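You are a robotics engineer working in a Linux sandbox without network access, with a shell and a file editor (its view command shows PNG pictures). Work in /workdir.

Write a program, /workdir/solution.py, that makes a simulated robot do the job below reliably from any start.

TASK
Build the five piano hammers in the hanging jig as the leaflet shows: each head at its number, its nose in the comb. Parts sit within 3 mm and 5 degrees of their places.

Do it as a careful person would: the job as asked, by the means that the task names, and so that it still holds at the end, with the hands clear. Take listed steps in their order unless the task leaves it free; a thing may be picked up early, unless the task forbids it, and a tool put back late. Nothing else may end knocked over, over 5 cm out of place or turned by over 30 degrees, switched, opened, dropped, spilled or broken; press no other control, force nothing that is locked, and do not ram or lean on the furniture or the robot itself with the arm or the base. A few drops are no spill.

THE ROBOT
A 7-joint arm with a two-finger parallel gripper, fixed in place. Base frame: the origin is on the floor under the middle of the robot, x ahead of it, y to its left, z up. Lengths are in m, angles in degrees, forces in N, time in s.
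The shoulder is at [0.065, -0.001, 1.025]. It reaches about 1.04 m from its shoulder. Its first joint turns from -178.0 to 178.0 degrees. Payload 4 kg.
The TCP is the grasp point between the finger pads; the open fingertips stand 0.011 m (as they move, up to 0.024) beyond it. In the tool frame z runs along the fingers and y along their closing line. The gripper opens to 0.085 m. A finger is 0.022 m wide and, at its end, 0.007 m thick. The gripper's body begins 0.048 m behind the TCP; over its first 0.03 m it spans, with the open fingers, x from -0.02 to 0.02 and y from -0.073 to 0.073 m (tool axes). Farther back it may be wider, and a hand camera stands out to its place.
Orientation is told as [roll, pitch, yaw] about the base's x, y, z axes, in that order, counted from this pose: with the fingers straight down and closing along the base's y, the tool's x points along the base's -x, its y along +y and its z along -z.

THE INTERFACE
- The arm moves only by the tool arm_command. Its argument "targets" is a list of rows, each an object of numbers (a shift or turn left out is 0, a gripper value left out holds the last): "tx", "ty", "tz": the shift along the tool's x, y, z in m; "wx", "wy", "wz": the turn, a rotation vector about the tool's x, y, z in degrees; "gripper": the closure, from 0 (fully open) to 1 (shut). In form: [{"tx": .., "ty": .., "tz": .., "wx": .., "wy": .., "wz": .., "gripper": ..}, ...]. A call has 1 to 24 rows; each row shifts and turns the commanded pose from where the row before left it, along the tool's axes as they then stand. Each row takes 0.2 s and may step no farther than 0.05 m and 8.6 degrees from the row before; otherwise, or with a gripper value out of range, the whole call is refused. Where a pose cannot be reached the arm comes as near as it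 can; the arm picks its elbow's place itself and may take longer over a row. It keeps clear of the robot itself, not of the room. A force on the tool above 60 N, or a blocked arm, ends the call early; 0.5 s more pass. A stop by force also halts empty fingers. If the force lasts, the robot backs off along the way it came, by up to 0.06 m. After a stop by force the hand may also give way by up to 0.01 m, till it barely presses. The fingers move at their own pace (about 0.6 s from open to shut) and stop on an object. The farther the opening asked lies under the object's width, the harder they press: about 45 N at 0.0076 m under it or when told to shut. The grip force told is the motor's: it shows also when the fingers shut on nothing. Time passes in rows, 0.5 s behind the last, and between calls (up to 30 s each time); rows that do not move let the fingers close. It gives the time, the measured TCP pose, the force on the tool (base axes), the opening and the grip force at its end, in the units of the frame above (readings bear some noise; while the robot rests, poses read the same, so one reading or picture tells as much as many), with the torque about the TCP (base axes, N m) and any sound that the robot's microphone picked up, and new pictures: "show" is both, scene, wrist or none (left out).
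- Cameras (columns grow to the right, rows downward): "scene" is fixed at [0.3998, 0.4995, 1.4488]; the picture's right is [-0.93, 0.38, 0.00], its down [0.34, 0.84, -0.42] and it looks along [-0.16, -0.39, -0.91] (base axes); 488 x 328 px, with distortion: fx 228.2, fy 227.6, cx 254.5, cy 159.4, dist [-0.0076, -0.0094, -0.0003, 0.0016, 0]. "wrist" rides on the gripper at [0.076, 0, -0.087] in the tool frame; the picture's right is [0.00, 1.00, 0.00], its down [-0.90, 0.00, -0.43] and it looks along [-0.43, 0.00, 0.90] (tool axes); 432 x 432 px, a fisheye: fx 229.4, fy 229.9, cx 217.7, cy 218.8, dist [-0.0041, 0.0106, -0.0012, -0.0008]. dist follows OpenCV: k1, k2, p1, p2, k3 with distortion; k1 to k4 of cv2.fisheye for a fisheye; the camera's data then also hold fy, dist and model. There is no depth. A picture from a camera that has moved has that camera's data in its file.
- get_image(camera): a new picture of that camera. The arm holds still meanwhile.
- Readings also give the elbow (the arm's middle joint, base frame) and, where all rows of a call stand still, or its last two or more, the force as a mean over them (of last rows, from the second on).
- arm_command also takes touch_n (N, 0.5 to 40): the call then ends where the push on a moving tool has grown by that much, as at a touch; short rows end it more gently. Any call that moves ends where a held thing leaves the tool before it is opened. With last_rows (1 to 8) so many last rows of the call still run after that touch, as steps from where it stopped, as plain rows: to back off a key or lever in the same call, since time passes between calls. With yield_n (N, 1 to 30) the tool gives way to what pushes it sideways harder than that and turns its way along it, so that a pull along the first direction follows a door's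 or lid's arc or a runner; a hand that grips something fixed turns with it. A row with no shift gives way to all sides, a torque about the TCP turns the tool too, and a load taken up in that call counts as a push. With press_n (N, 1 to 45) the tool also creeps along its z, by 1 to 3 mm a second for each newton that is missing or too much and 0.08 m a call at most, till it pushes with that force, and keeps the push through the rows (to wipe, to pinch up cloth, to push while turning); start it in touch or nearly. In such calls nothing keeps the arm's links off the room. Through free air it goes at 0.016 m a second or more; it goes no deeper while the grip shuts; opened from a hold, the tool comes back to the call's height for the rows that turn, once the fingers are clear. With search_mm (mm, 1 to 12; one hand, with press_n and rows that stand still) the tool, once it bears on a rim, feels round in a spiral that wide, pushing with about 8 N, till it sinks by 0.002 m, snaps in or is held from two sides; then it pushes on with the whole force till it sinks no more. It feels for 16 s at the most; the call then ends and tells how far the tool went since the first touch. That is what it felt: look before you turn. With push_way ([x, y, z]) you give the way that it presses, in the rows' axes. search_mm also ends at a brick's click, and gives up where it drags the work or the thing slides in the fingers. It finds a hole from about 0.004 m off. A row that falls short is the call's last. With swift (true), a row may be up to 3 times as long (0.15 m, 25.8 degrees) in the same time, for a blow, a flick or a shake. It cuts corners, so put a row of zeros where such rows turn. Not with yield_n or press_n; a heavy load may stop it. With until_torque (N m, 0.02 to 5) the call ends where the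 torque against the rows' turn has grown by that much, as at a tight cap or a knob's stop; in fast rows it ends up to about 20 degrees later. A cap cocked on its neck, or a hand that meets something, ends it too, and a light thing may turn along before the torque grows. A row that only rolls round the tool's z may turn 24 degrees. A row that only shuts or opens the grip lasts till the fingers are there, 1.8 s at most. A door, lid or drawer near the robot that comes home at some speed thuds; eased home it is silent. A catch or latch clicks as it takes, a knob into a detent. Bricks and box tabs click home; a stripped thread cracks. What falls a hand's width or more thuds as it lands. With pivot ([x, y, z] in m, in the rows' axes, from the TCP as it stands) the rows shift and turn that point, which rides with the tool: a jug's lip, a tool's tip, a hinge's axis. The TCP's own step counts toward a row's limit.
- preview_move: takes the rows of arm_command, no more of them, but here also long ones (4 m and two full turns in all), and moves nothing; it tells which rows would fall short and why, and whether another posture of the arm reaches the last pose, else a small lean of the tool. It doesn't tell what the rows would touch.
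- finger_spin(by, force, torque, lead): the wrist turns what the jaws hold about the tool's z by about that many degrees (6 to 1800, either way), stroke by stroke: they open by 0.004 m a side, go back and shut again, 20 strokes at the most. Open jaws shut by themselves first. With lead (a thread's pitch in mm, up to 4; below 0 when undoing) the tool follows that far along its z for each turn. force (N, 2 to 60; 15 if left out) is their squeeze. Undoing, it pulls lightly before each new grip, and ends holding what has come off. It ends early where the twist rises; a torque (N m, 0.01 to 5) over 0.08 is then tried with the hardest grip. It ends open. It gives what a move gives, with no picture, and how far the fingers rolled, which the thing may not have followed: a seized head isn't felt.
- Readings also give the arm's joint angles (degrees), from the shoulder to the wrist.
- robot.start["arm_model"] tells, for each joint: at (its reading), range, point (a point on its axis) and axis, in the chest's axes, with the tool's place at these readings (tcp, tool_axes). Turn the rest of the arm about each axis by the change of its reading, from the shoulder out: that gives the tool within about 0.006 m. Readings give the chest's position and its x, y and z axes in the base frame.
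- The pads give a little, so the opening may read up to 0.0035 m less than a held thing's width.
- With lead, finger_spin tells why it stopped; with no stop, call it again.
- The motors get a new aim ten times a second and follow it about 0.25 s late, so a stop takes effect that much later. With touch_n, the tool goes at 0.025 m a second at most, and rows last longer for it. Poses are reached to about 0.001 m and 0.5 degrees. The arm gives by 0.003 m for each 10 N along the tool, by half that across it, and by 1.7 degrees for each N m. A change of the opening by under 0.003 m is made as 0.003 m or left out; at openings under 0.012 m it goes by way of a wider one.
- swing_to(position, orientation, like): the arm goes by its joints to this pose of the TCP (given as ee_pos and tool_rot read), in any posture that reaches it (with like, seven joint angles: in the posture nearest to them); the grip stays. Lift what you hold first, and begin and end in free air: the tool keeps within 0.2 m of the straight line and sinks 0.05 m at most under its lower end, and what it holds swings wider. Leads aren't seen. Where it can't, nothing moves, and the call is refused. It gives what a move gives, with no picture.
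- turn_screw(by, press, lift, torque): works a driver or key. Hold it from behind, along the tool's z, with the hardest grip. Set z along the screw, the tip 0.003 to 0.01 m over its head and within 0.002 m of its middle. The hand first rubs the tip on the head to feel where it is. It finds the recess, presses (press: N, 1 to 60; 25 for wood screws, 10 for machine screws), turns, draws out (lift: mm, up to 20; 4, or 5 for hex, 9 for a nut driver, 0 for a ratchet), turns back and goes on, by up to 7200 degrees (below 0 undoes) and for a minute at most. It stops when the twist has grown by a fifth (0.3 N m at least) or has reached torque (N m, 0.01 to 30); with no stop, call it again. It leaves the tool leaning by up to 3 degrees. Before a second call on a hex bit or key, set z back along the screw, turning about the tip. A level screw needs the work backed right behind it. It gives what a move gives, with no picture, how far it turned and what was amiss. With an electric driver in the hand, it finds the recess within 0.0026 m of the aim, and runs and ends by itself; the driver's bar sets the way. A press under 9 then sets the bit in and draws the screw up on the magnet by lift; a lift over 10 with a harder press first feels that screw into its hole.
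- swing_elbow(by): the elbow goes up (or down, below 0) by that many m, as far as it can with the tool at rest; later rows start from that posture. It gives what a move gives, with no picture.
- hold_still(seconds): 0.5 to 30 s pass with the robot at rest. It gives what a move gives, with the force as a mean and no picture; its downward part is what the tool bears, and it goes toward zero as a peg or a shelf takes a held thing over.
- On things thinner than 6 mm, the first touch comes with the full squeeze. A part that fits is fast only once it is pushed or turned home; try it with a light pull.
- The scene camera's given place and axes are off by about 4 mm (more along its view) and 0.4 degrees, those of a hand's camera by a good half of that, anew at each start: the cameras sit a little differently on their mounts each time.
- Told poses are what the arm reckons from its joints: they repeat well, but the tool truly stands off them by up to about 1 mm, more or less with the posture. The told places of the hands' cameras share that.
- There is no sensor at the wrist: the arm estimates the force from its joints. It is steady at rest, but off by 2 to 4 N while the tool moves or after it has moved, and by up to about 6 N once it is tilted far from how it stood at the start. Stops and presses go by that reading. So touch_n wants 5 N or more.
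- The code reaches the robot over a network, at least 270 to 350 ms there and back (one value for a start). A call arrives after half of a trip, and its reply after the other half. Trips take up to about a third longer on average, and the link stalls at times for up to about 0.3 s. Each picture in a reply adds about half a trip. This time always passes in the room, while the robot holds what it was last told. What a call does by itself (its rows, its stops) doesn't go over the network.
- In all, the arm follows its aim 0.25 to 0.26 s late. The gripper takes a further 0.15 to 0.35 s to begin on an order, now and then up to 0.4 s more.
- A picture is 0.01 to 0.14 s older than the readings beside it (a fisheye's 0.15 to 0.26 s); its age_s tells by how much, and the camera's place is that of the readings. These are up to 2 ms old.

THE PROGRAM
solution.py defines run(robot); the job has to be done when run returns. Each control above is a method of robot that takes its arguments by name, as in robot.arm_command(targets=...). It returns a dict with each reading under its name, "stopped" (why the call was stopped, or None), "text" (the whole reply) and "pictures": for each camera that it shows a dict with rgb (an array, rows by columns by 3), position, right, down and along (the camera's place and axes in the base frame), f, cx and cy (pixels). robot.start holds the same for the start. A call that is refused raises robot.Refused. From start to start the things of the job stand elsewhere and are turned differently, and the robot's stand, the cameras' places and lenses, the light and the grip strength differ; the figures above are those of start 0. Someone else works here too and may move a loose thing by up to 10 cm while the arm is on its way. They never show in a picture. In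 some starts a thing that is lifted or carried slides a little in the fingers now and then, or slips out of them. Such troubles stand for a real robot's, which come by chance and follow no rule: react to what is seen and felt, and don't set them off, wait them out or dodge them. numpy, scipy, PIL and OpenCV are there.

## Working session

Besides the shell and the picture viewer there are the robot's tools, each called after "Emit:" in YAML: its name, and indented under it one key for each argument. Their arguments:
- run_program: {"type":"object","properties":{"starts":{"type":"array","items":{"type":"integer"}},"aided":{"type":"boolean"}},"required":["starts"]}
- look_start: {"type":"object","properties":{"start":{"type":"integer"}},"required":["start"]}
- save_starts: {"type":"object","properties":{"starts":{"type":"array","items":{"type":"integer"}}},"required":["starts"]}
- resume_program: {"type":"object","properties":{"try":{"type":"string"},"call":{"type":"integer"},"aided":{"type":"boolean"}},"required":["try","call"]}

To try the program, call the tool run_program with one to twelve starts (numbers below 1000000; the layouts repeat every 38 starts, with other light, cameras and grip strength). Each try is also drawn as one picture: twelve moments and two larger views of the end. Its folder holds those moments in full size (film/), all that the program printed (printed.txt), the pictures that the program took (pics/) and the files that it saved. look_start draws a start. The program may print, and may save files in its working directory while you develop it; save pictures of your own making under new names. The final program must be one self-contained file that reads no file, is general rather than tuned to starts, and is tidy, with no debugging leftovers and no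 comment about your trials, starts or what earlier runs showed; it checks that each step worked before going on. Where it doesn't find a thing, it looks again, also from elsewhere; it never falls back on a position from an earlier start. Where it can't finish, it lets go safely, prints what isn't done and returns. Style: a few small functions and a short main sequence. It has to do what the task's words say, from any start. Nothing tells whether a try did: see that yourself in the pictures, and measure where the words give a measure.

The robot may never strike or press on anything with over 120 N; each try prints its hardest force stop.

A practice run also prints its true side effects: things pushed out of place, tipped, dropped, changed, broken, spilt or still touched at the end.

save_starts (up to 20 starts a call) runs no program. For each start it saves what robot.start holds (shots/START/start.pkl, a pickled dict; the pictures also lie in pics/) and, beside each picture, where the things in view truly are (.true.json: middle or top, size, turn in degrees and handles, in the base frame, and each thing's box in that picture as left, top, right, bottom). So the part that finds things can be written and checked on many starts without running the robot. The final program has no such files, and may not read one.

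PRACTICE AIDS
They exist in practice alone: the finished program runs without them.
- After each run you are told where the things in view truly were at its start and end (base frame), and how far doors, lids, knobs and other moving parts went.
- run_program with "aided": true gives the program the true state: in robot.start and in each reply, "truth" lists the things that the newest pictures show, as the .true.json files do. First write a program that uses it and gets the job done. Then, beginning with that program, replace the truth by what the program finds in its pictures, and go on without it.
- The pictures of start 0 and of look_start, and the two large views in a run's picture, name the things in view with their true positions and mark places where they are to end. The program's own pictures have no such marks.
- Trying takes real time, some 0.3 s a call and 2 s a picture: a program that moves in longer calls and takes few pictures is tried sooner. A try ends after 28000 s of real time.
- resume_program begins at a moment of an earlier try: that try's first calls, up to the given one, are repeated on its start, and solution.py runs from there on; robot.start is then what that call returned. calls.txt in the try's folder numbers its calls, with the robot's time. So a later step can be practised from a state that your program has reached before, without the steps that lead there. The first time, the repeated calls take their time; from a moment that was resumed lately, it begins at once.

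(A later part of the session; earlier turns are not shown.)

```bash
cd /workdir; cat src/p4_arm.py src/p5_plan.py
```

```text
# ---------------------------------------------------------------- the arm

FINGERS_DOWN = pose(pitch=180)
FULL_OPENING = 85


class Setback(Exception):
    """A step did not go as planned."""


class Linkage:
    """The arm's seven joints, as the robot describes them; angles are in radians here."""

    SPARE = np.radians([20, 10, 20, 8, 25, 10, 35])
    CENTRING = np.array([0, 0, 1, 0, 0.5, 0, 0])

    def __init__(self, start):
        model = start["arm_model"]
        chest = frame(np.multiply(start["chest position"], 1000), np.transpose(start["chest axes"]))
        tool_axes = Rotation.from_matrix(np.transpose(model["tool_axes"])).as_matrix()
        self.tool = chest @ frame(np.multiply(model["tcp"], 1000), tool_axes)
        self.points = placed(chest, np.multiply(model["point"], 1000))
        self.axes = unit(turned(chest, np.array(model["axis"])))
        self.angles = np.radians(model["at"])
        self.low, self.high = np.radians(model["range"]).T
        self.base = self.points[0] * (1, 1, 0)

    def forward(self, angles):
        """For each row of angles: the tool's pose, and each joint's place and axis."""
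        turn, shift, points, axes = np.tile(np.eye(3), (len(angles), 1, 1)), 0, [], []
        for point, axis, angle in zip(self.points, self.axes, (angles - self.angles).T[..., None, None]):
            points.append(turn @ point + shift)
            axes.append(turn @ axis)
            cross = np.cross(np.eye(3), axis)
            turn = turn @ (np.eye(3) + np.sin(angle) * cross + (1 - np.cos(angle)) * (cross @ cross))
            shift = points[-1] - turn @ point
        return frame(shift, turn) @ self.tool, np.stack(points, 1), np.stack(axes, 1)

    def solve(self, tools, angles):
        """From the given angles on: angles that reach the tool poses, and the strain (huge if out of reach)."""
        for _ in range(35):
            now, points, axes = self.forward(angles)
            turn = Rotation.from_matrix(tools[:, :3, :3] @ now[:, :3, :3].swapaxes(1, 2)).as_rotvec()
            miss = np.c_[0.4 * (tools - now)[:, :3, 3], 100 * turn]
            slopes = np.concatenate([0.4 * np.cross(axes, now[:, None, :3, 3] - points), 100 * axes], 2)
            beyond = angles - np.clip(angles, self.low + self.SPARE, self.high - self.SPARE)
            stiffness = (beyond != 0) * (1.5 / self.SPARE) ** 2
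            strain = ((angles * self.CENTRING) ** 2 + stiffness * beyond ** 2).sum(1) + 10 * (miss ** 2).sum(1)
            normal = slopes @ slopes.swapaxes(1, 2) + (self.CENTRING ** 2 + stiffness + 1)[:, None] * np.eye(7)
            pull = slopes @ miss[..., None] - (angles * self.CENTRING ** 2 + stiffness * beyond)[..., None]
            step = np.linalg.solve(normal, pull)[..., 0]
            angles = np.clip(angles + step / np.maximum(1, abs(step).max(1, keepdims=True) / 0.4), self.low, self.high)
        return angles, strain

    def postures(self, tools, present=None):
        """The easiest angles for each tool pose and their strain; angles near the present ones are preferred."""
        x, y, _ = (tools[:, :3, 3] - self.base).T
        seeds = np.radians([[[0, 30, 0, 95, 0, 60, roll]] for roll in (100, -100)]) + np.outer(np.arctan2(y, x), np.eye(7)[0])
        angles, strain = self.solve(np.tile(tools, (2, 1, 1)), seeds.reshape(-1, 7))
        effort = strain if present is None else strain + 0.2 * abs(angles - present).max(1)
        best = effort.reshape(2, -1).argmin(0) * len(tools) + np.arange(len(tools))
        return angles[best], strain[best]


class Arm:
    """The robot's controls, with a watch on what the fingers hold."""

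    def __init__(self, robot):
        self.robot, self.reading, self.linkage = robot, robot.start, Linkage(robot.start)
        self.mount = np.eye(4)  # the wrist camera's true pose in its told frame
        self.load = None  # the thing in the fingers, in the tool frame

    @property
    def pose(self):
        return pose(*np.multiply(self.reading["ee_pos"], 1000), *self.reading["tool_rot"]) @ FINGERS_DOWN

    @property
    def angles(self):
        return np.radians(self.reading["joint angles"])

    @property
    def opening(self):
        return int(np.clip(round(self.reading["grip_width"] * 1000), 0, FULL_OPENING))

    def order(self, control, **arguments):
        """Give one order; tells whether it ran to its end."""
        try:
            self.reading = control(**arguments)
        except self.robot.Refused as refusal:
            raise Setback(f"a move was refused: {refusal}") from None
        if self.reading["stopped"]: note("  stopped:", self.reading["stopped"])  #DEV
        if self.load and self.opening < 2:
            self.load, lost = None, self.load
            raise Setback(f"the {lost.shape.name} slipped out of the fingers")
        return not self.reading["stopped"]

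    def line(self, goal, step=40, **options):
        """Move straight by what lies between the measured pose and the goal; tells whether nothing stopped it."""
        start = self.pose
        shift, turn = (goal - start)[:3, 3], difference(start, goal)[3:]
        parts = np.linspace(0, 1, int(max(norm(shift) / step, norm(turn) / 8)) + 2)
        poses = shifted(start @ twist(np.outer(parts, [0, 0, 0, *turn])), np.outer(parts, shift))
        steps = [difference(*pair) / (1000, 1000, 1000, 1, 1, 1) for pair in zip(poses, poses[1:])]
        rows = [dict(zip(("tx", "ty", "tz", "wx", "wy", "wz"), step.tolist())) for step in steps]
        rows += [{}] * (2 if "show" in options else 1)
        return all(self.order(self.robot.arm_command, targets=rows[first:first + 24], **options)
                   for first in range(0, len(rows), 24))

    def nudge(self, shift):
        """Shift the commanded pose, whether the tool can follow or not."""
        return self.line(shifted(self.pose, shift), 5)

    def move(self, goal, **options):
        """Move straight to the goal and make sure that the tool got there."""
        for _ in range(3):
            if not self.line(goal, **options):
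                raise Setback(f"the hand was stopped: {self.reading['stopped']}")
            if norm(difference(self.pose, goal)) < 2.5:
                return
            note("  off", difference(self.pose, goal).round(1), self.reading["joint angles"])  #DEV
        raise Setback("a pose could not be reached")

    def swing(self, tool, angles):
        orientation = Rotation.from_matrix((tool @ inv(FINGERS_DOWN))[:3, :3]).as_euler("xyz", degrees=True)
        if not self.order(self.robot.swing_to, position=(tool[:3, 3] / 1000).tolist(),
                          orientation=orientation.tolist(), like=np.degrees(angles).tolist()):
            raise Setback(f"the arm was stopped: {self.reading['stopped']}")

    def grip(self, opening):
        self.load = None
        self.order(self.robot.arm_command, targets=[{"gripper": 1 - opening / FULL_OPENING}, {}, {}])

    def look(self, goal, **options):
        """Move to the goal and take a picture there."""
        self.move(goal, show="wrist", **options)
        return View(self.reading["pictures"]["wrist"], self.mount, Thing(hand_shape(self.opening), self.pose))


# ---------------------------------------------------------------- planning

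@dataclass(eq=False)
class Contact:
    """Two opposite faces of a part that the pads can close on; the pose's y is the closing line."""
    pose: np.ndarray
    width: float
    cost: float = 0


@dataclass(eq=False)
class Reach:
    """How the hand comes down to a part and leaves it: straight up at first, then along a way."""
    cost: float
    part: Thing
    tool: np.ndarray
    opening: int
    way: np.ndarray

    def above(self, height):
        return shifted(self.tool, min(height, STRAIGHT_LIFT) * UP + max(height - STRAIGHT_LIFT, 0) * self.way)

    @property
    def grasp(self):
        return inv(self.part.pose) @ self.tool

    @property
    def hover(self):
        """The height from which on the hand is free."""
        return max(TABLE_HEIGHT + 215 - self.tool[2, 3], 90)


STRAIGHT_LIFT = 30
# A part is fitted by its first contact; the others serve to turn it over.
CONTACTS = {head: [Contact(pose(z=2.6), 10.6), Contact(pose(21.1, yaw=90), 77.2, 1), Contact(pose(roll=90), 14.4, 1),
                   Contact(pose(36, roll=90), np.ptp(head.corners[:, 2]), 2)] for head in HEADS}
CONTACTS[BUTT] = [Contact(pose(z=26), 12), Contact(pose(-13, 0, 27, yaw=90), 48, 1), Contact(pose(z=18, roll=90), 36, 1)]
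CONTACTS[SHANK] = [Contact(pose(z=104), 5.7), Contact(pose(z=57.5), 5.7, 1)]
# Where on the pads a contact may lie: aside from their middle, and back from their ends.
PAD_SPOTS = lattice([0, -3, 3, -5, 5, -7, 7, -9, 9], [8, 5.5, 3.5, 2.3, 1.3])
PAD_COSTS = (PAD_SPOTS[:, 0] / 6) ** 2 + 8 / PAD_SPOTS[:, 1] - 1


def grasps(contact):
    """Tool poses on a contact, in the part's frame: one row for each direction, one column for each pad spot."""
    directions = np.array([pose(pitch=pitch) @ pose(yaw=yaw) for pitch in range(0, 360, 5) for yaw in (0, 180)])
    spots = np.array([pose(-aside, 0, back - fingertip(contact.width)) for aside, back in PAD_SPOTS])
    return contact.pose @ directions[:, None] @ spots


def alike(thing, either_end=False):
    """All poses in which the thing would look as it does: a shank may be spun, and turned end for end."""
    if thing.shape is not SHANK:
        return thing.pose[None]
    level = np.degrees(np.arctan2(thing.pose[2, 1], thing.pose[2, 0])) if 20 < tilt(thing.pose) < 160 else 0
    ends = [np.eye(4), pose(z=115, pitch=180)][:1 + either_end]
    return np.array([thing.pose @ pose(yaw=level + spin) @ end for spin in range(0, 360, 30) for end in ends])


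def resting_poses(shape):
    """The ways to set a part down, with its middle over the origin; the most useful first."""
    turns = [pose(pitch=90), pose(pitch=60)] if shape is SHANK else [np.eye(4), pose(roll=90), pose(roll=-90)]
    poses = [turn @ pose(*-shape.middle) for turn in turns]
    return [shifted(T, -placed(T, shape.corners)[:, 2].min() * UP) for T in poses]


def lean_cost(tools):
    lean = 180 - tilt(tools)
    return np.where(lean < 72, (lean / 30) ** 2, np.inf)


class Space:
    """The free room over the bench, and the ways to take a part through it."""

    def __init__(self, linkage, things, clutter):
        self.linkage = linkage
        self.fixtures = [thing for thing in things if thing.shape not in PARTS]
        self.points = np.vstack([clutter] + [placed(thing.pose, thing.shape.cloud) for thing in things])

    def gap(self, shape, T, points=None):
        """How near the shape at this pose comes to anything, up to 30 mm."""
        local = placed(inv(T), self.points if points is None else points)
        local = local[(abs(local - shape.middle) < np.ptp(shape.corners, axis=0) / 2 + 30).all(1)]
        corners = placed(T, shape.corners)
        return min(30, lowest(shape, T), shape.gap(local).min(initial=30),
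                   *(fixture.gap(corners).min() for fixture in self.fixtures))

    def is_free(self, tools, opening, load, margin):
        """Whether the hand and its load keep the margin at all these tool poses."""
        return all(self.gap(hand_shape(opening), tool) > margin and
                   (not load or self.gap(load.shape, tool @ load.pose) > margin) for tool in tools)

    def reach(self, part, grasp, width):
        """The safest way for the hand to a part that stands so, or None."""
        tool, best = part.pose @ grasp, None
        shut = self.gap(hand_shape(round(width)), tool)
        if shut < 0.8:
            return None
        points = np.vstack([self.points, placed(part.pose, part.shape.cloud)])
        slant = -tool[:3, 2] / max(-tool[2, 2], 0.7)
        ways = [(0, 0), slant[:2], (0.5, 0), (-0.5, 0), (0, 0.5), (0, -0.5)]
        for cost, play, way in sorted((extra + (k > 0) + (k > 1), play, (*way, 1))
                                      for extra, play in ((0, 15), (1, 8)) for k, way in enumerate(ways)):
            if best and best.cost <= cost:
                break
            reach = Reach(cost, part, tool, min(round(width + play), FULL_OPENING), np.array(way))
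            least = 30
            for height in np.arange(0, reach.hover, 10):
                moved = reach.above(height)
                least = min(least, self.gap(hand_shape(reach.opening), moved, points) + 2.5 * (height == 0))
                if least < 2 or height >= STRAIGHT_LIFT and self.gap(part.shape, moved @ inv(grasp)) < 0.5:
                    break
            else:
                reach.cost += (max(6 - least, 0) / 2) ** 2
                best = min(best or reach, reach, key=lambda reach: reach.cost)
        return best

    def best_reach(self, shape, poses, costs, grasp, width, limit=np.inf):
        """The cheapest reach with this grasp to a part at any of the poses, or None."""
        if np.min(costs) >= limit:
            return None
        strain = self.linkage.postures(poses @ grasp)[1]
        costs, best = np.where(strain < 8, costs + strain, np.inf), None
        for k in np.argsort(costs)[:40]:
            if costs[k] >= limit:
                break
            reach = self.reach(Thing(shape, poses[k]), grasp, width)
            if reach and reach.cost + costs[k] < limit:
                best, limit = reach, reach.cost + costs[k]
                best.cost = limit
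        return best

    def placing(self, shape, goals, costs, grasp, width, limit=np.inf):
        """The cheapest reach to set a held part at a goal, raised as the hand needs, the camera toward the robot."""
        tools = goals @ grasp
        rise = max(0, 1.5 - lowest(hand_shape(round(width)), tools[0]))
        outward = (unit(tools[:, :2, 3] - self.linkage.base[:2]) * tools[:, :2, 0]).sum(1)
        return self.best_reach(shape, shifted(goals, rise * UP), costs + 1.5 * (1 + outward), grasp, width, limit)

    def pad_spot(self, tools, start, goal, width):
        """Of one direction's grasps, the one that has most pad on the part and clears what is under it; and its cost."""
        hand, picks = hand_shape(round(width)), start @ tools
        tips = placed(picks, lattice([-11, 11], [-width / 2 - 5, width / 2 + 5], [fingertip(width)])).reshape(-1, 3)
        gaps = np.min([lowest(hand, picks)] + [thing.gap(tips).reshape(-1, 4).min(1) for thing in self.fixtures], 0)
        rise = np.maximum(1.5 - lowest(hand, goal @ tools), 0)
        costs = np.where((gaps > 1) & (rise < 9), PAD_COSTS + 1 / np.maximum(gaps, 1) + rise / 2, np.inf)
        return tools[costs.argmin()], costs.min()

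    def transfer(self, part, contacts, goals, goal_costs, limit):
        """A good contact, pick and placing that take the part to one of the goals, or None."""
        options, starts = [], alike(part, either_end=True)
        for contact in contacts:
            tools = grasps(contact)
            leans = contact.cost + lean_cost(starts[:, None] @ tools[:, 0]) + lean_cost(goals[0] @ tools[:, 0])
            options += [(leans[i, k], contact, starts[i], tools[k]) for i, k in np.argwhere(leans < np.inf)]
        best, patience = None, 8
        for cost, contact, start, tools in sorted(options, key=lambda option: option[0]):
            grasp, spot_cost = self.pad_spot(tools, start, goals[0], contact.width)
            pick = self.best_reach(part.shape, start[None], cost + spot_cost, grasp, contact.width, limit)
            place = pick and self.placing(part.shape, goals, pick.cost + goal_costs, grasp, contact.width, limit)
            if place:
                best, limit = (contact, pick, place), place.cost - 0.2
            patience -= bool(best and pick)
            if patience == 0 or cost + goal_costs.min() >= limit:
                break
        return best

    def free_places(self, spots, origin):
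        """Level frames, turned every way, at the roomiest of the spots near the origin; and what each costs."""
        room = KDTree(self.points[:, :2]).query(spots[:, :2])[0]
        radius = norm(spots[:, :2] - self.linkage.base[:2], axis=1)
        costs = (np.maximum(90 - room, 0) / 15) ** 2 + norm(spots - origin, axis=1) / 200
        costs += ((radius - np.clip(radius, 330, 650)) / 30) ** 2
        best, yaws = np.argsort(costs)[:12], range(0, 360, 30)
        return np.array([pose(*spot, yaw=yaw) for spot in spots[best] for yaw in yaws]), np.repeat(costs[best], len(yaws))
```

```bash
cd /workdir; cat src/p6_bench.py src/p7_job.py
```

```text
# ---------------------------------------------------------------- knowing the bench

WORK_AREA = np.array([(-240, -360), (310, 360)])
# Where the TCP goes to look the bench over, in the jig's frame: place, pitch and yaw.
SURVEY = [(0, 0, 380, 0, 0), (-80, -170, 260, -10, 20), (-90, -200, 240, 0, -90), (130, -150, 290, 0, -90),
          (0, 40, 215, 0, -90), (-130, 100, 220, 0, -90), (-80, 170, 260, -10, -20), (-90, 200, 240, 0, 90),
          (130, 150, 290, 0, 90), (0, -40, 215, 0, 90), (-130, -100, 220, 0, 90)]
LOOKING_HEIGHT = 55


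def on_board(board, shape, sights):
    """The head, if it hangs on one of the board's pegs."""
    heads = [Thing(shape, board.pose @ pose(-20.3, y, 39.5, pitch=3)) for y in range(-88, 89, 44)]
    heads = [fit_edges(head, sights, (1, 1, 1, 2, 2, 4)) for head in heads
             if colour_support(head, sights) > -0.2 and head_colour(head, sights) == shape.marks[0]]
    return [head for head in heads if borne_out(head, sights)][:1]


def in_block(block, sights):
    """The shanks that stand in the block."""
    shanks = [fit_edges(Thing(SHANK, block.pose @ pose(0, y, 6)), sights, (1, 1, 0.3, 1, 1, 0.01)) for y in range(-80, 81, 40)]
    return [shank for shank in shanks if borne_out(shank, sights)]


class Bench:
    """What is known of the bench, and the moves that depend on it."""

    def __init__(self, arm):
        self.arm, self.jig = arm, None
        self.loose, self.seated = [], {}
        self.column = arm.linkage.base + [(*point, z) for point in oval((0, 0), 55, 55) for z in range(700, 1100, 20)]
        self.clutter = self.column
        self.descent = None  # the reach along which the hand has come down

    def things(self, but=None):
        return [thing for thing in (self.jig, *self.seated.values(), *self.loose) if thing and thing is not but]

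    def space(self, but=None):
        return Space(self.arm.linkage, self.things(but), self.clutter)

    def spots(self, heights, step=5, rim=0):
        """Points over the work area."""
        x, y = (np.arange(low - rim, high + rim, step) for low, high in WORK_AREA.T)
        return placed(self.jig.pose, lattice(x, y, heights))

    def sight(self, view, but=None):
        load = self.arm.load
        return Sight(view, self.things(but) + ([load.at(view.hand.pose @ load.pose)] if load and load is not but else []))

    def rise(self):
        """Go back up the way the hand came down."""
        reach, arm = self.descent, self.arm
        if reach:
            if arm.pose[2, 3] < reach.tool[2, 3] + STRAIGHT_LIFT - 3:
                arm.move(shifted(arm.pose, (reach.tool[2, 3] + STRAIGHT_LIFT - arm.pose[2, 3]) * UP), step=10)
            arm.move(reach.above(reach.hover))
        self.descent = None

    def travel(self, goal):
        """Take the hand and its load up and across at the lowest safe height, to the goal or over it."""
        self.rise()
        arm, space = self.arm, self.space()
        for level in range(190, 520, 25):
            ends = np.array([shifted(T, max(TABLE_HEIGHT + level - T[2, 3], 0) * UP) for T in (arm.pose, goal)])
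            first, _ = arm.linkage.solve(ends[:1], arm.angles[None])
            last, strain = arm.linkage.postures(ends[1:], arm.angles)
            legs = int(abs((last - first) / (1, 1, 1.5, 1, 1.5, 1, 2.2)).max()) + 1
            angles = np.linspace(first[0], last[0], 16 * legs + 1)
            tools = arm.linkage.forward(angles)[0]
            if strain < 20 and space.is_free(tools, arm.opening, arm.load, 18):
                break
        else:
            raise Setback("there is no free way for the arm")
        if ends[0, 2, 3] > arm.pose[2, 3] + 2:
            arm.move(ends[0])
        for k in range(16, len(tools), 16):
            arm.swing(tools[k], angles[k])

    def look_from(self, goal):
        self.travel(goal)
        return self.arm.look(goal)

    def come_over(self, reach):
        """Go to where a reach begins, see that nothing below has moved, and come down to looking height."""
        view = self.look_from(reach.above(reach.hover))
        self.check_unmoved(view)
        self.descent = reach
        self.arm.move(reach.above(LOOKING_HEIGHT))
        return view

    def views_around(self, tool):
        """Pictures from both sides of the tool pose, where there is room, and then from the pose itself."""
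        views, space = [], self.space()
        for side in (-1, 1, 0):
            way = shifted(tool, np.outer([10, 20, 30], side * unit(tool[:3, 1] * (1, 1, 0))))
            if side == 0 or space.is_free(way, self.arm.opening, self.arm.load, 6):
                views.append(self.arm.look(way[-1]))
        return views

    def find_jig(self):
        """Look down from high up all round the front of the robot until the jig shows."""
        arm, sights = self.arm, []
        arm.move(shifted(arm.pose, max(TABLE_HEIGHT + 410 - arm.pose[2, 3], 0) * UP))
        spots = arm.linkage.base + lattice(*[np.arange(-800, 800, 8)] * 2, [TABLE_HEIGHT + 28])
        spots = spots[abs(norm(spots[:, :2] - arm.linkage.base[:2], axis=1) - 500) < 250]
        for bearing in sorted(range(-130, 71, 40), key=lambda bearing: abs(bearing - np.degrees(arm.angles[0]))):
            goal = pose(*arm.linkage.base, yaw=bearing) @ pose(400, 0, TABLE_HEIGHT + 410, yaw=-30) @ FINGERS_DOWN
            sights.append(Sight(self.look_from(goal), []))
            self.jig = find_fixture(JIG, sights[-2:], spots)
            if self.jig:
                unknown = lattice(range(-300, 500, 20), range(-500, 500, 20), [165])
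                unknown[unknown[:, 0] > 200, 2] = 265
                self.clutter = np.vstack([self.column, placed(self.jig.pose, unknown)])
                return
        raise Setback("the jig is not to be seen")

    def calibrate(self, views):
        """Fit the jig's place and the way the camera sits on the hand to all the views together."""
        sights = [self.sight(view, self.jig) for view in views]
        self.jig = fit_edges(self.jig, sights, (10, 10, 0.01, 0.01, 0.01, 5, 2, 2, 4, 0.3, 0.3, 0.3), (8, 6, 5, 4, 3, 2, 1.5, 1.5))
        self.arm.mount = inv(views[0].told) @ views[0].pose
        note("jig", self.jig.pose[:3, 3].round(1), "%.1f" % heading(self.jig.pose), "mount", difference(np.eye(4), self.arm.mount).round(2), "support %.2f" % edge_support(self.jig, sights))  #DEV

    def survey(self):
        """Look the bench over, from further places if need be, until every part is accounted for."""
        views = []
        self.rise()
        self.arm.grip(FULL_OPENING)
        for spread in (0, 50, 70):
            for x, y, z, pitch, yaw in SURVEY:
                x, y, turn = rng.uniform(-spread, spread, 3) + (x, y, yaw)
                goal = self.jig.pose @ pose(x, y, z, 0, pitch, turn) @ FINGERS_DOWN
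                while not self.space().is_free([goal], FULL_OPENING, None, 18) or self.arm.linkage.postures(goal[None])[1] > 10 and goal[2, 3] < 1150:
                    goal = shifted(goal, 15 * UP)
                views.append(self.look_from(goal))
            if np.allclose(self.arm.mount, np.eye(4)):
                self.calibrate(views)
            if self.recognise(views):
                return

    def recognise(self, views):
        """Find all loose things and the clutter anew; tells whether no part is missing."""
        self.loose = []
        sights = [self.sight(view) for view in views]

        def enter(*things):
            for thing in filter(None, things):
                self.loose.append(thing)
                for sight in sights:
                    sight.paint(thing)

        def missing(shape):
            return (1 if shape in HEADS else 5) - sum(thing.shape is shape for thing in self.things())

        behind = placed(self.jig.pose, lattice(range(180, 400, 10), range(-200, 200, 10), [60]))
        enter(find_fixture(LEAFLET, sights, behind))
        if block := find_fixture(BLOCK, sights, self.spots([28])):
            enter(block)
            enter(*in_block(block, sights))
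        if board := find_fixture(BOARD, sights, self.spots([14])):
            board = max(board, board.at(board.pose @ pose(yaw=180)), key=lambda board: edge_support(board, sights))
            note("  board %.2f flipped %.2f" % (edge_support(board, sights), edge_support(board.at(board.pose @ pose(yaw=180)), sights)))  #DEV
            enter(board)
            for shape in filter(missing, HEADS):
                enter(*on_board(board, shape, sights))
        for shape in (*HEADS, BUTT, SHANK):
            enter(*find_parts(shape, sights, self.spots([4, 12, 22, 34]), missing(shape)))
        self.mark_clutter(sights)
        for thing in self.loose: note("  found", thing.shape.name, placed(inv(self.jig.pose), thing.middle[None])[0].round(), "tilt %.0f" % tilt(thing.pose))  #DEV
        return not any(missing(shape) > 0 for shape in PARTS)

    def mark_clutter(self, sights):
        """Keep off wherever no view shows the bare table; farther off outside the work area."""
        spots = self.spots([0], 8, 70)
        seen = np.array([sight.sees(spots) for sight in sights])
        bare = np.array([sight.view.colours[TABLE][sight.view.index(sight.view.project(spots))] > -2 for sight in sights])
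        spots = spots[seen.any(0) & ~(seen & bare).any(0)]
        spots = spots[np.min([thing.gap(spots + 5 * UP) for thing in self.things()], 0) > 7]
        outside = spots[abs(placed(inv(self.jig.pose), spots)[:, 1]) > WORK_AREA[1, 1] + 40]
        self.clutter = np.vstack([self.column, spots + 5 * UP, spots + 16 * UP, outside + 50 * UP, outside + 90 * UP])

    def check_unmoved(self, view):
        """Make sure that the loose things under the hand are where they were."""
        sight = self.sight(view)
        for thing in self.loose:
            if thing.shape is not LEAFLET and norm((thing.middle - view.hand.pose[:3, 3])[:2]) < 170:
                if len(sight.outline(thing)[0]) > 25: note("   unmoved?", thing.shape.name, len(sight.outline(thing)[0]), "%.2f %.2f" % (edge_support(fit_edges(thing, [sight], FLAT / 4, (2, 1.5)), [sight]), colour_support(thing, [self.sight(view, thing)])))  #DEV
                if len(sight.outline(thing)[0]) > 25 and edge_support(fit_edges(thing, [sight], FLAT / 4, (2, 1.5)), [sight]) < 0.25:
                    raise Setback(f"the {thing.shape.name} has moved")


# ---------------------------------------------------------------- the job

@dataclass(eq=False)
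class Seat:
    """A part's place in the jig's frame, how deep it goes in there, and the seat of the part that takes it."""
    name: str
    shape: Shape
    pose: np.ndarray
    depth: float
    under: "Seat" = None


BUTT_SEATS = [Seat(f"butt {number}", BUTT, pose(0, y, 16), 12) for number, y in zip(NUMBERS, POCKETS)]
SHANK_SEATS = [Seat(f"shank {number}", SHANK, seat.pose @ pose(z=22), 14, seat) for number, seat in zip(NUMBERS, BUTT_SEATS)]
HEAD_SEATS = [Seat(head.name, head, seat.pose @ pose(z=112), 10, seat) for head, seat in zip(HEADS, SHANK_SEATS)]
SEATS = BUTT_SEATS + SHANK_SEATS + HEAD_SEATS


def inspect(bench, part, reach):
    """Come down close over a part and measure it there."""
    if bench.arm.opening != reach.opening:
        bench.rise()
        bench.arm.grip(reach.opening)
    views = [bench.come_over(reach), *bench.views_around(reach.above(LOOKING_HEIGHT))]
    sights = [bench.sight(view, part) for view in views]
    fit = fit_edges(reach.part, sights, FLAT if stands_upright(reach.part) else FREE / 2, (5, 3, 2, 1.5, 1.5))
    note("  inspect", difference(reach.part.pose, fit.pose).round(1), "low %.1f" % lowest(part.shape, fit.pose))  #DEV
    if not borne_out(fit, sights):
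        raise Setback(f"the {part.shape.name} is not where it was")
    height = lowest(part.shape, fit.pose)
    part.pose = shifted(fit.pose, -height * UP) if height < 1.5 else fit.pose


def pick(bench, part, contact, planned):
    """Take a part as planned and lift it clear."""
    arm = bench.arm
    inspect(bench, part, planned)
    tool = part.pose @ planned.grasp
    tool = shifted(tool, max(0, 1 - lowest(hand_shape(round(contact.width)), tool)) * UP)
    reach = bench.space(part).reach(part, inv(part.pose) @ tool, contact.width)
    if not reach:
        raise Setback(f"there is no room to take the {part.shape.name}")
    if reach.opening != planned.opening:
        arm.grip(reach.opening)
    bench.descent = reach
    for height in (STRAIGHT_LIFT, 4, 0):
        arm.move(reach.above(height), step=10, touch_n=10)
    held = inv(arm.pose) @ part.pose
    note("  at", difference(arm.pose, tool).round(1))  #DEV
    arm.grip(0)
    note("  gripped", arm.reading["grip_width"], "force", arm.reading["wrist_force"])  #DEV
    if not -3.5 < arm.opening - contact.width < 2.5:
        arm.grip(reach.opening)
        raise Setback(f"the fingers missed the {part.shape.name}")
    bench.loose.remove(part)
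    arm.load = part.at(centred(held, contact))
    bench.rise()


def centred(held, contact):
    """A part's pose in the tool frame once the pads have squared it up."""
    T = held @ contact.pose
    square = Rotation.align_vectors([(0, np.sign(T[1, 1]), 0)], [T[:3, 1]])[0].as_matrix()
    return frame(T[:3, 3] * (1, 0, 1), square @ T[:3, :3]) @ inv(contact.pose)


def measure_load(bench, view):
    """Find how the part sits in the fingers now; it may have slid."""
    load, tool = bench.arm.load, view.hand.pose
    sights, guess = [bench.sight(view, load)], load.at(tool @ load.pose)
    kept = fit_edges(guess, sights, (0.7, 0.5, 0.7, 0.3, 1, 0.3))
    spread = np.array([4, 0, 4, 0, 8, 0])
    slid = fit_colours(load.shape, tool @ twist(rng.normal(size=(300, 6)) * spread) @ load.pose, sights, spread / 2, axes=tool[:3, :3])
    slid = fit_edges(slid, sights, (2, 0.5, 2, 0.3, 4, 0.3), (4, 3, 2, 1.5, 1.5))
    best = slid if edge_support(slid, sights) > edge_support(kept, sights) + 0.1 else kept
    note("  load", difference(guess.pose, kept.pose).round(1), "%.2f" % edge_support(kept, sights), "SLID" if best is slid else "alt", difference(guess.pose, slid.pose).round(1), "%.2f" % edge_support(slid, sights))  #DEV
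    load.pose = inv(tool) @ best.pose


def take_aim(bench, seat, views):
    """The pose at which the held part would be home, by what the views show of the thing that takes it."""
    sights = [bench.sight(view) for view in views]
    jig = fit_edges(bench.jig, sights, (1, 1, 0.3, 0.01, 0.01, 0.3), (2, 1.5, 1.5))
    home = jig.pose @ seat.pose
    note("  jig", difference(bench.jig.pose, jig.pose).round(2), "%.2f" % edge_support(jig, sights))  #DEV
    if not seat.under:
        return home
    under = bench.seated[seat.under]
    leeway = (0.7, 0.7, 0.2, 0.5, 0.5, 2) if under.shape is BUTT else (0.5, 0.5, 0.2, 1.5, 1.5, 0.01)
    under.pose = fit_edges(under, sights, leeway, (4, 3, 2, 1.5, 1.5)).pose
    mouth = under.pose @ inv(seat.under.pose) @ seat.pose
    off = difference(home, mouth)
    note("  under", difference(jig.pose @ seat.under.pose, under.pose).round(2), "mouth", off[:3].round(2), "%.2f" % edge_support(under, sights))  #DEV
    return home @ pose(*off[:2], yaw=-off[1] if seat.shape in HEADS else 0)


def press(arm, travel, give=3):
    """Push down in short steps until the tool stays behind, then take the load off; tells how far it went."""
    top, pushed, behind = arm.pose[2, 3], 0, 0
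    while behind < give and pushed < travel + 4 + give:
        step = 3 if behind > 1 or not 8 < pushed < travel - 3 else travel - pushed
        arm.nudge(-step * UP)
        pushed += step
        behind = pushed - (top - arm.pose[2, 3])
        note("   press", pushed, "behind %.1f" % behind, arm.pose[:2, 3].round(1), arm.reading["wrist_force"], arm.reading.get("sound", ""))  #DEV
    sunk = top - arm.pose[2, 3]
    arm.nudge(max(behind - 0.5, 0) * UP)
    return sunk


def insert(bench, seat, reach):
    """Put the held part into its seat, aiming anew after each miss."""
    arm, spin = bench.arm, inv(bench.jig.pose @ seat.pose) @ reach.part.pose
    bench.travel(reach.above(reach.hover))
    arm.move(reach.above(reach.hover)) if reach.way[:2].any() else None
    bench.descent = reach
    for attempt in range(6):
        arm.move(reach.above(LOOKING_HEIGHT), step=25)
        views = bench.views_around(reach.above(LOOKING_HEIGHT))
        measure_load(bench, views[-1])
        home = take_aim(bench, seat, views) @ spin
        views.append(arm.look(shifted(home, (seat.depth + 8) * UP) @ inv(arm.load.pose), step=15, touch_n=10))
        measure_load(bench, views[-1])
        home = shifted(take_aim(bench, seat, views) @ spin, rng.normal(size=3) * (1, 1, 0) * 0.3 * attempt)
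        tool = home @ inv(arm.load.pose)
        arm.move(shifted(tool, (seat.depth + 3) * UP))
        note("  at", difference(arm.pose, shifted(tool, (seat.depth + 3) * UP)).round(1))  #DEV
        way = arm.pose[2, 3] - tool[2, 3]
        short = way - press(arm, way)
        note("  short %.1f" % short)  #DEV
        if short < 3.5:
            return
        arm.move(shifted(arm.pose, (seat.depth + 10 - short) * UP), step=10)
    raise Setback(f"the {seat.name} would not go in")


def release(bench, reach):
    """Let go, back off and take pictures of the part."""
    arm = bench.arm
    arm.grip(reach.opening)
    reach.tool = arm.pose
    arm.move(reach.above(STRAIGHT_LIFT if reach.way[:2].any() else LOOKING_HEIGHT), step=15)
    return [bench.sight(view) for view in bench.views_around(reach.above(LOOKING_HEIGHT))]


def confirm(bench, seat, sights):
    """See that the part stayed in its seat."""
    home = bench.jig.pose @ seat.pose
    guess = Thing(seat.shape, home @ pose(2, pitch=3) if seat.shape in HEADS else home)
    part = fit_edges(guess, sights, (1.5, 1.5, 1, 1.5, 2, 0.01 if seat.shape is SHANK else 2), (5, 3, 2, 1.5, 1.5))
    note("  seated", difference(home, part.pose).round(1), "%.2f" % edge_support(part, sights))  #DEV
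    if edge_support(part, sights) < 0.45:
        raise Setback(f"the {seat.name} did not stay in its place")
    bench.seated[seat] = part


def set_down(bench, reach):
    """Lower the held part onto the table, let go and see how it came to rest."""
    arm = bench.arm
    bench.come_over(reach)
    for height in (STRAIGHT_LIFT, 8):
        arm.move(shifted(reach.part.pose, height * UP) @ inv(arm.load.pose), step=10, touch_n=8)
    arm.line(shifted(reach.part.pose, 0.3 * UP) @ inv(arm.load.pose), step=4, touch_n=6)
    spots = reach.part.middle * (1, 1, 0) + lattice(range(-60, 61, 4), range(-60, 61, 4), TABLE_HEIGHT + np.array([4, 12, 22]))
    found = find_parts(reach.part.shape, release(bench, reach), spots, 1)
    if not found:
        raise Setback(f"the {reach.part.shape.name} did not stay where it was put")
    bench.loose += found


def set_aside(bench, part, limit=30):
    """Move a part to a free spot, upright if that can be done; tells whether there was a way."""
    space = bench.space(part)
    places, costs = space.free_places(bench.spots([0], 15, -70), part.middle)
    plans = (space.transfer(part, CONTACTS[part.shape], places @ rest, costs, limit) for rest in resting_poses(part.shape))
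    plan = next(filter(None, plans), None)
    if plan:
        contact, taking, placing = plan
        note("set aside", part.shape.name, "w", contact.width, "cost %.1f %.1f" % (taking.cost, placing.cost), "lean %.0f %.0f" % (180 - tilt(taking.tool), 180 - tilt(placing.tool)), "to", placed(inv(bench.jig.pose), placing.part.middle[None])[0].round(), "tilt %.0f" % tilt(placing.part.pose))  #DEV
        pick(bench, part, contact, taking)
        set_down(bench, placing)
    return bool(plan)


def fit(bench, part, seat, limit):
    """Take a part straight to its seat; tells whether there was a way."""
    goals = alike(Thing(seat.shape, bench.jig.pose @ seat.pose))
    plan = bench.space(part).transfer(part, CONTACTS[part.shape][:1], goals, np.zeros(len(goals)), limit)
    if plan:
        contact, taking, placing = plan
        note("fit", seat.name, "t", bench.arm.reading["t"], "cost %.1f %.1f" % (taking.cost, placing.cost), "lean %.0f %.0f" % (180 - tilt(taking.tool), 180 - tilt(placing.tool)))  #DEV
        pick(bench, part, contact, taking)
        insert(bench, seat, placing)
        confirm(bench, seat, release(bench, placing))
    return bool(plan)


def crowds_jig(bench, part):
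    """Whether a loose part lies on the jig or close beside it."""
    x, y, z = placed(inv(bench.jig.pose), placed(part.pose, part.shape.cloud)).T
    return z.max() < 70 and np.hypot(x, np.maximum(abs(y) - POCKETS[0], 0)).min() < 85


def advance(bench, seat):
    """One step toward filling a seat: clear the jig, or fit the part, or lay it out so that it can be fitted."""
    loose = sorted((part for part in bench.loose if part.shape in PARTS), key=lambda part: norm(part.middle - bench.jig.middle))
    parts = [part for part in loose if part.shape is seat.shape]
    if not parts:
        raise Setback(f"no part for {seat.name} is to be seen")
    neighbours = sorted(loose, key=lambda part: norm(part.middle - parts[0].middle))[:3]
    if not (any(set_aside(bench, part) for part in loose if part not in parts and crowds_jig(bench, part))
            or any(fit(bench, part, seat, 7) for part in parts)
            or any(fit(bench, part, seat, 30) if part.shape is SHANK else set_aside(bench, part, 7) for part in parts)
            or any(fit(bench, part, seat, 30) for part in parts)
            or any(set_aside(bench, part) for part in neighbours)):
        raise Setback(f"the part for {seat.name} cannot be reached")


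def empty_hand(bench):
    """Go up, and put down on a free spot what is still in the fingers."""
    bench.rise()
    arm, load = bench.arm, bench.arm.load
    if load:
        space = bench.space()
        places, costs = space.free_places(bench.spots([0], 15, -70), arm.pose[:3, 3])
        reaches = (space.placing(load.shape, places @ rest, costs, inv(load.pose), arm.opening)
                   for rest in resting_poses(load.shape) if lean_cost(rest @ inv(load.pose)) < np.inf)
        set_down(bench, next(filter(None, reaches)))


def fill(bench, seat):
    """Work at a seat until it is filled, looking the bench over again after each setback."""
    in_doubt = False
    for _ in range(12):
        try:
            if in_doubt:
                empty_hand(bench)
                bench.survey()
                in_doubt = False
            advance(bench, seat)
        except Setback as setback:
            print(f"{seat.name}: {setback}; looking again")
            in_doubt = True
        if seat in bench.seated:
            return
    raise Setback(f"gave up on {seat.name}")


def run(robot):
    bench = Bench(Arm(robot))
    try:
        bench.find_jig()
        bench.survey()
        for seat in SEATS:
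            fill(bench, seat)
    except Setback as setback:
        print(f"Stopped: {setback}. Not done: {', '.join(seat.name for seat in SEATS if seat not in bench.seated)}.")
    empty_hand(bench)
```

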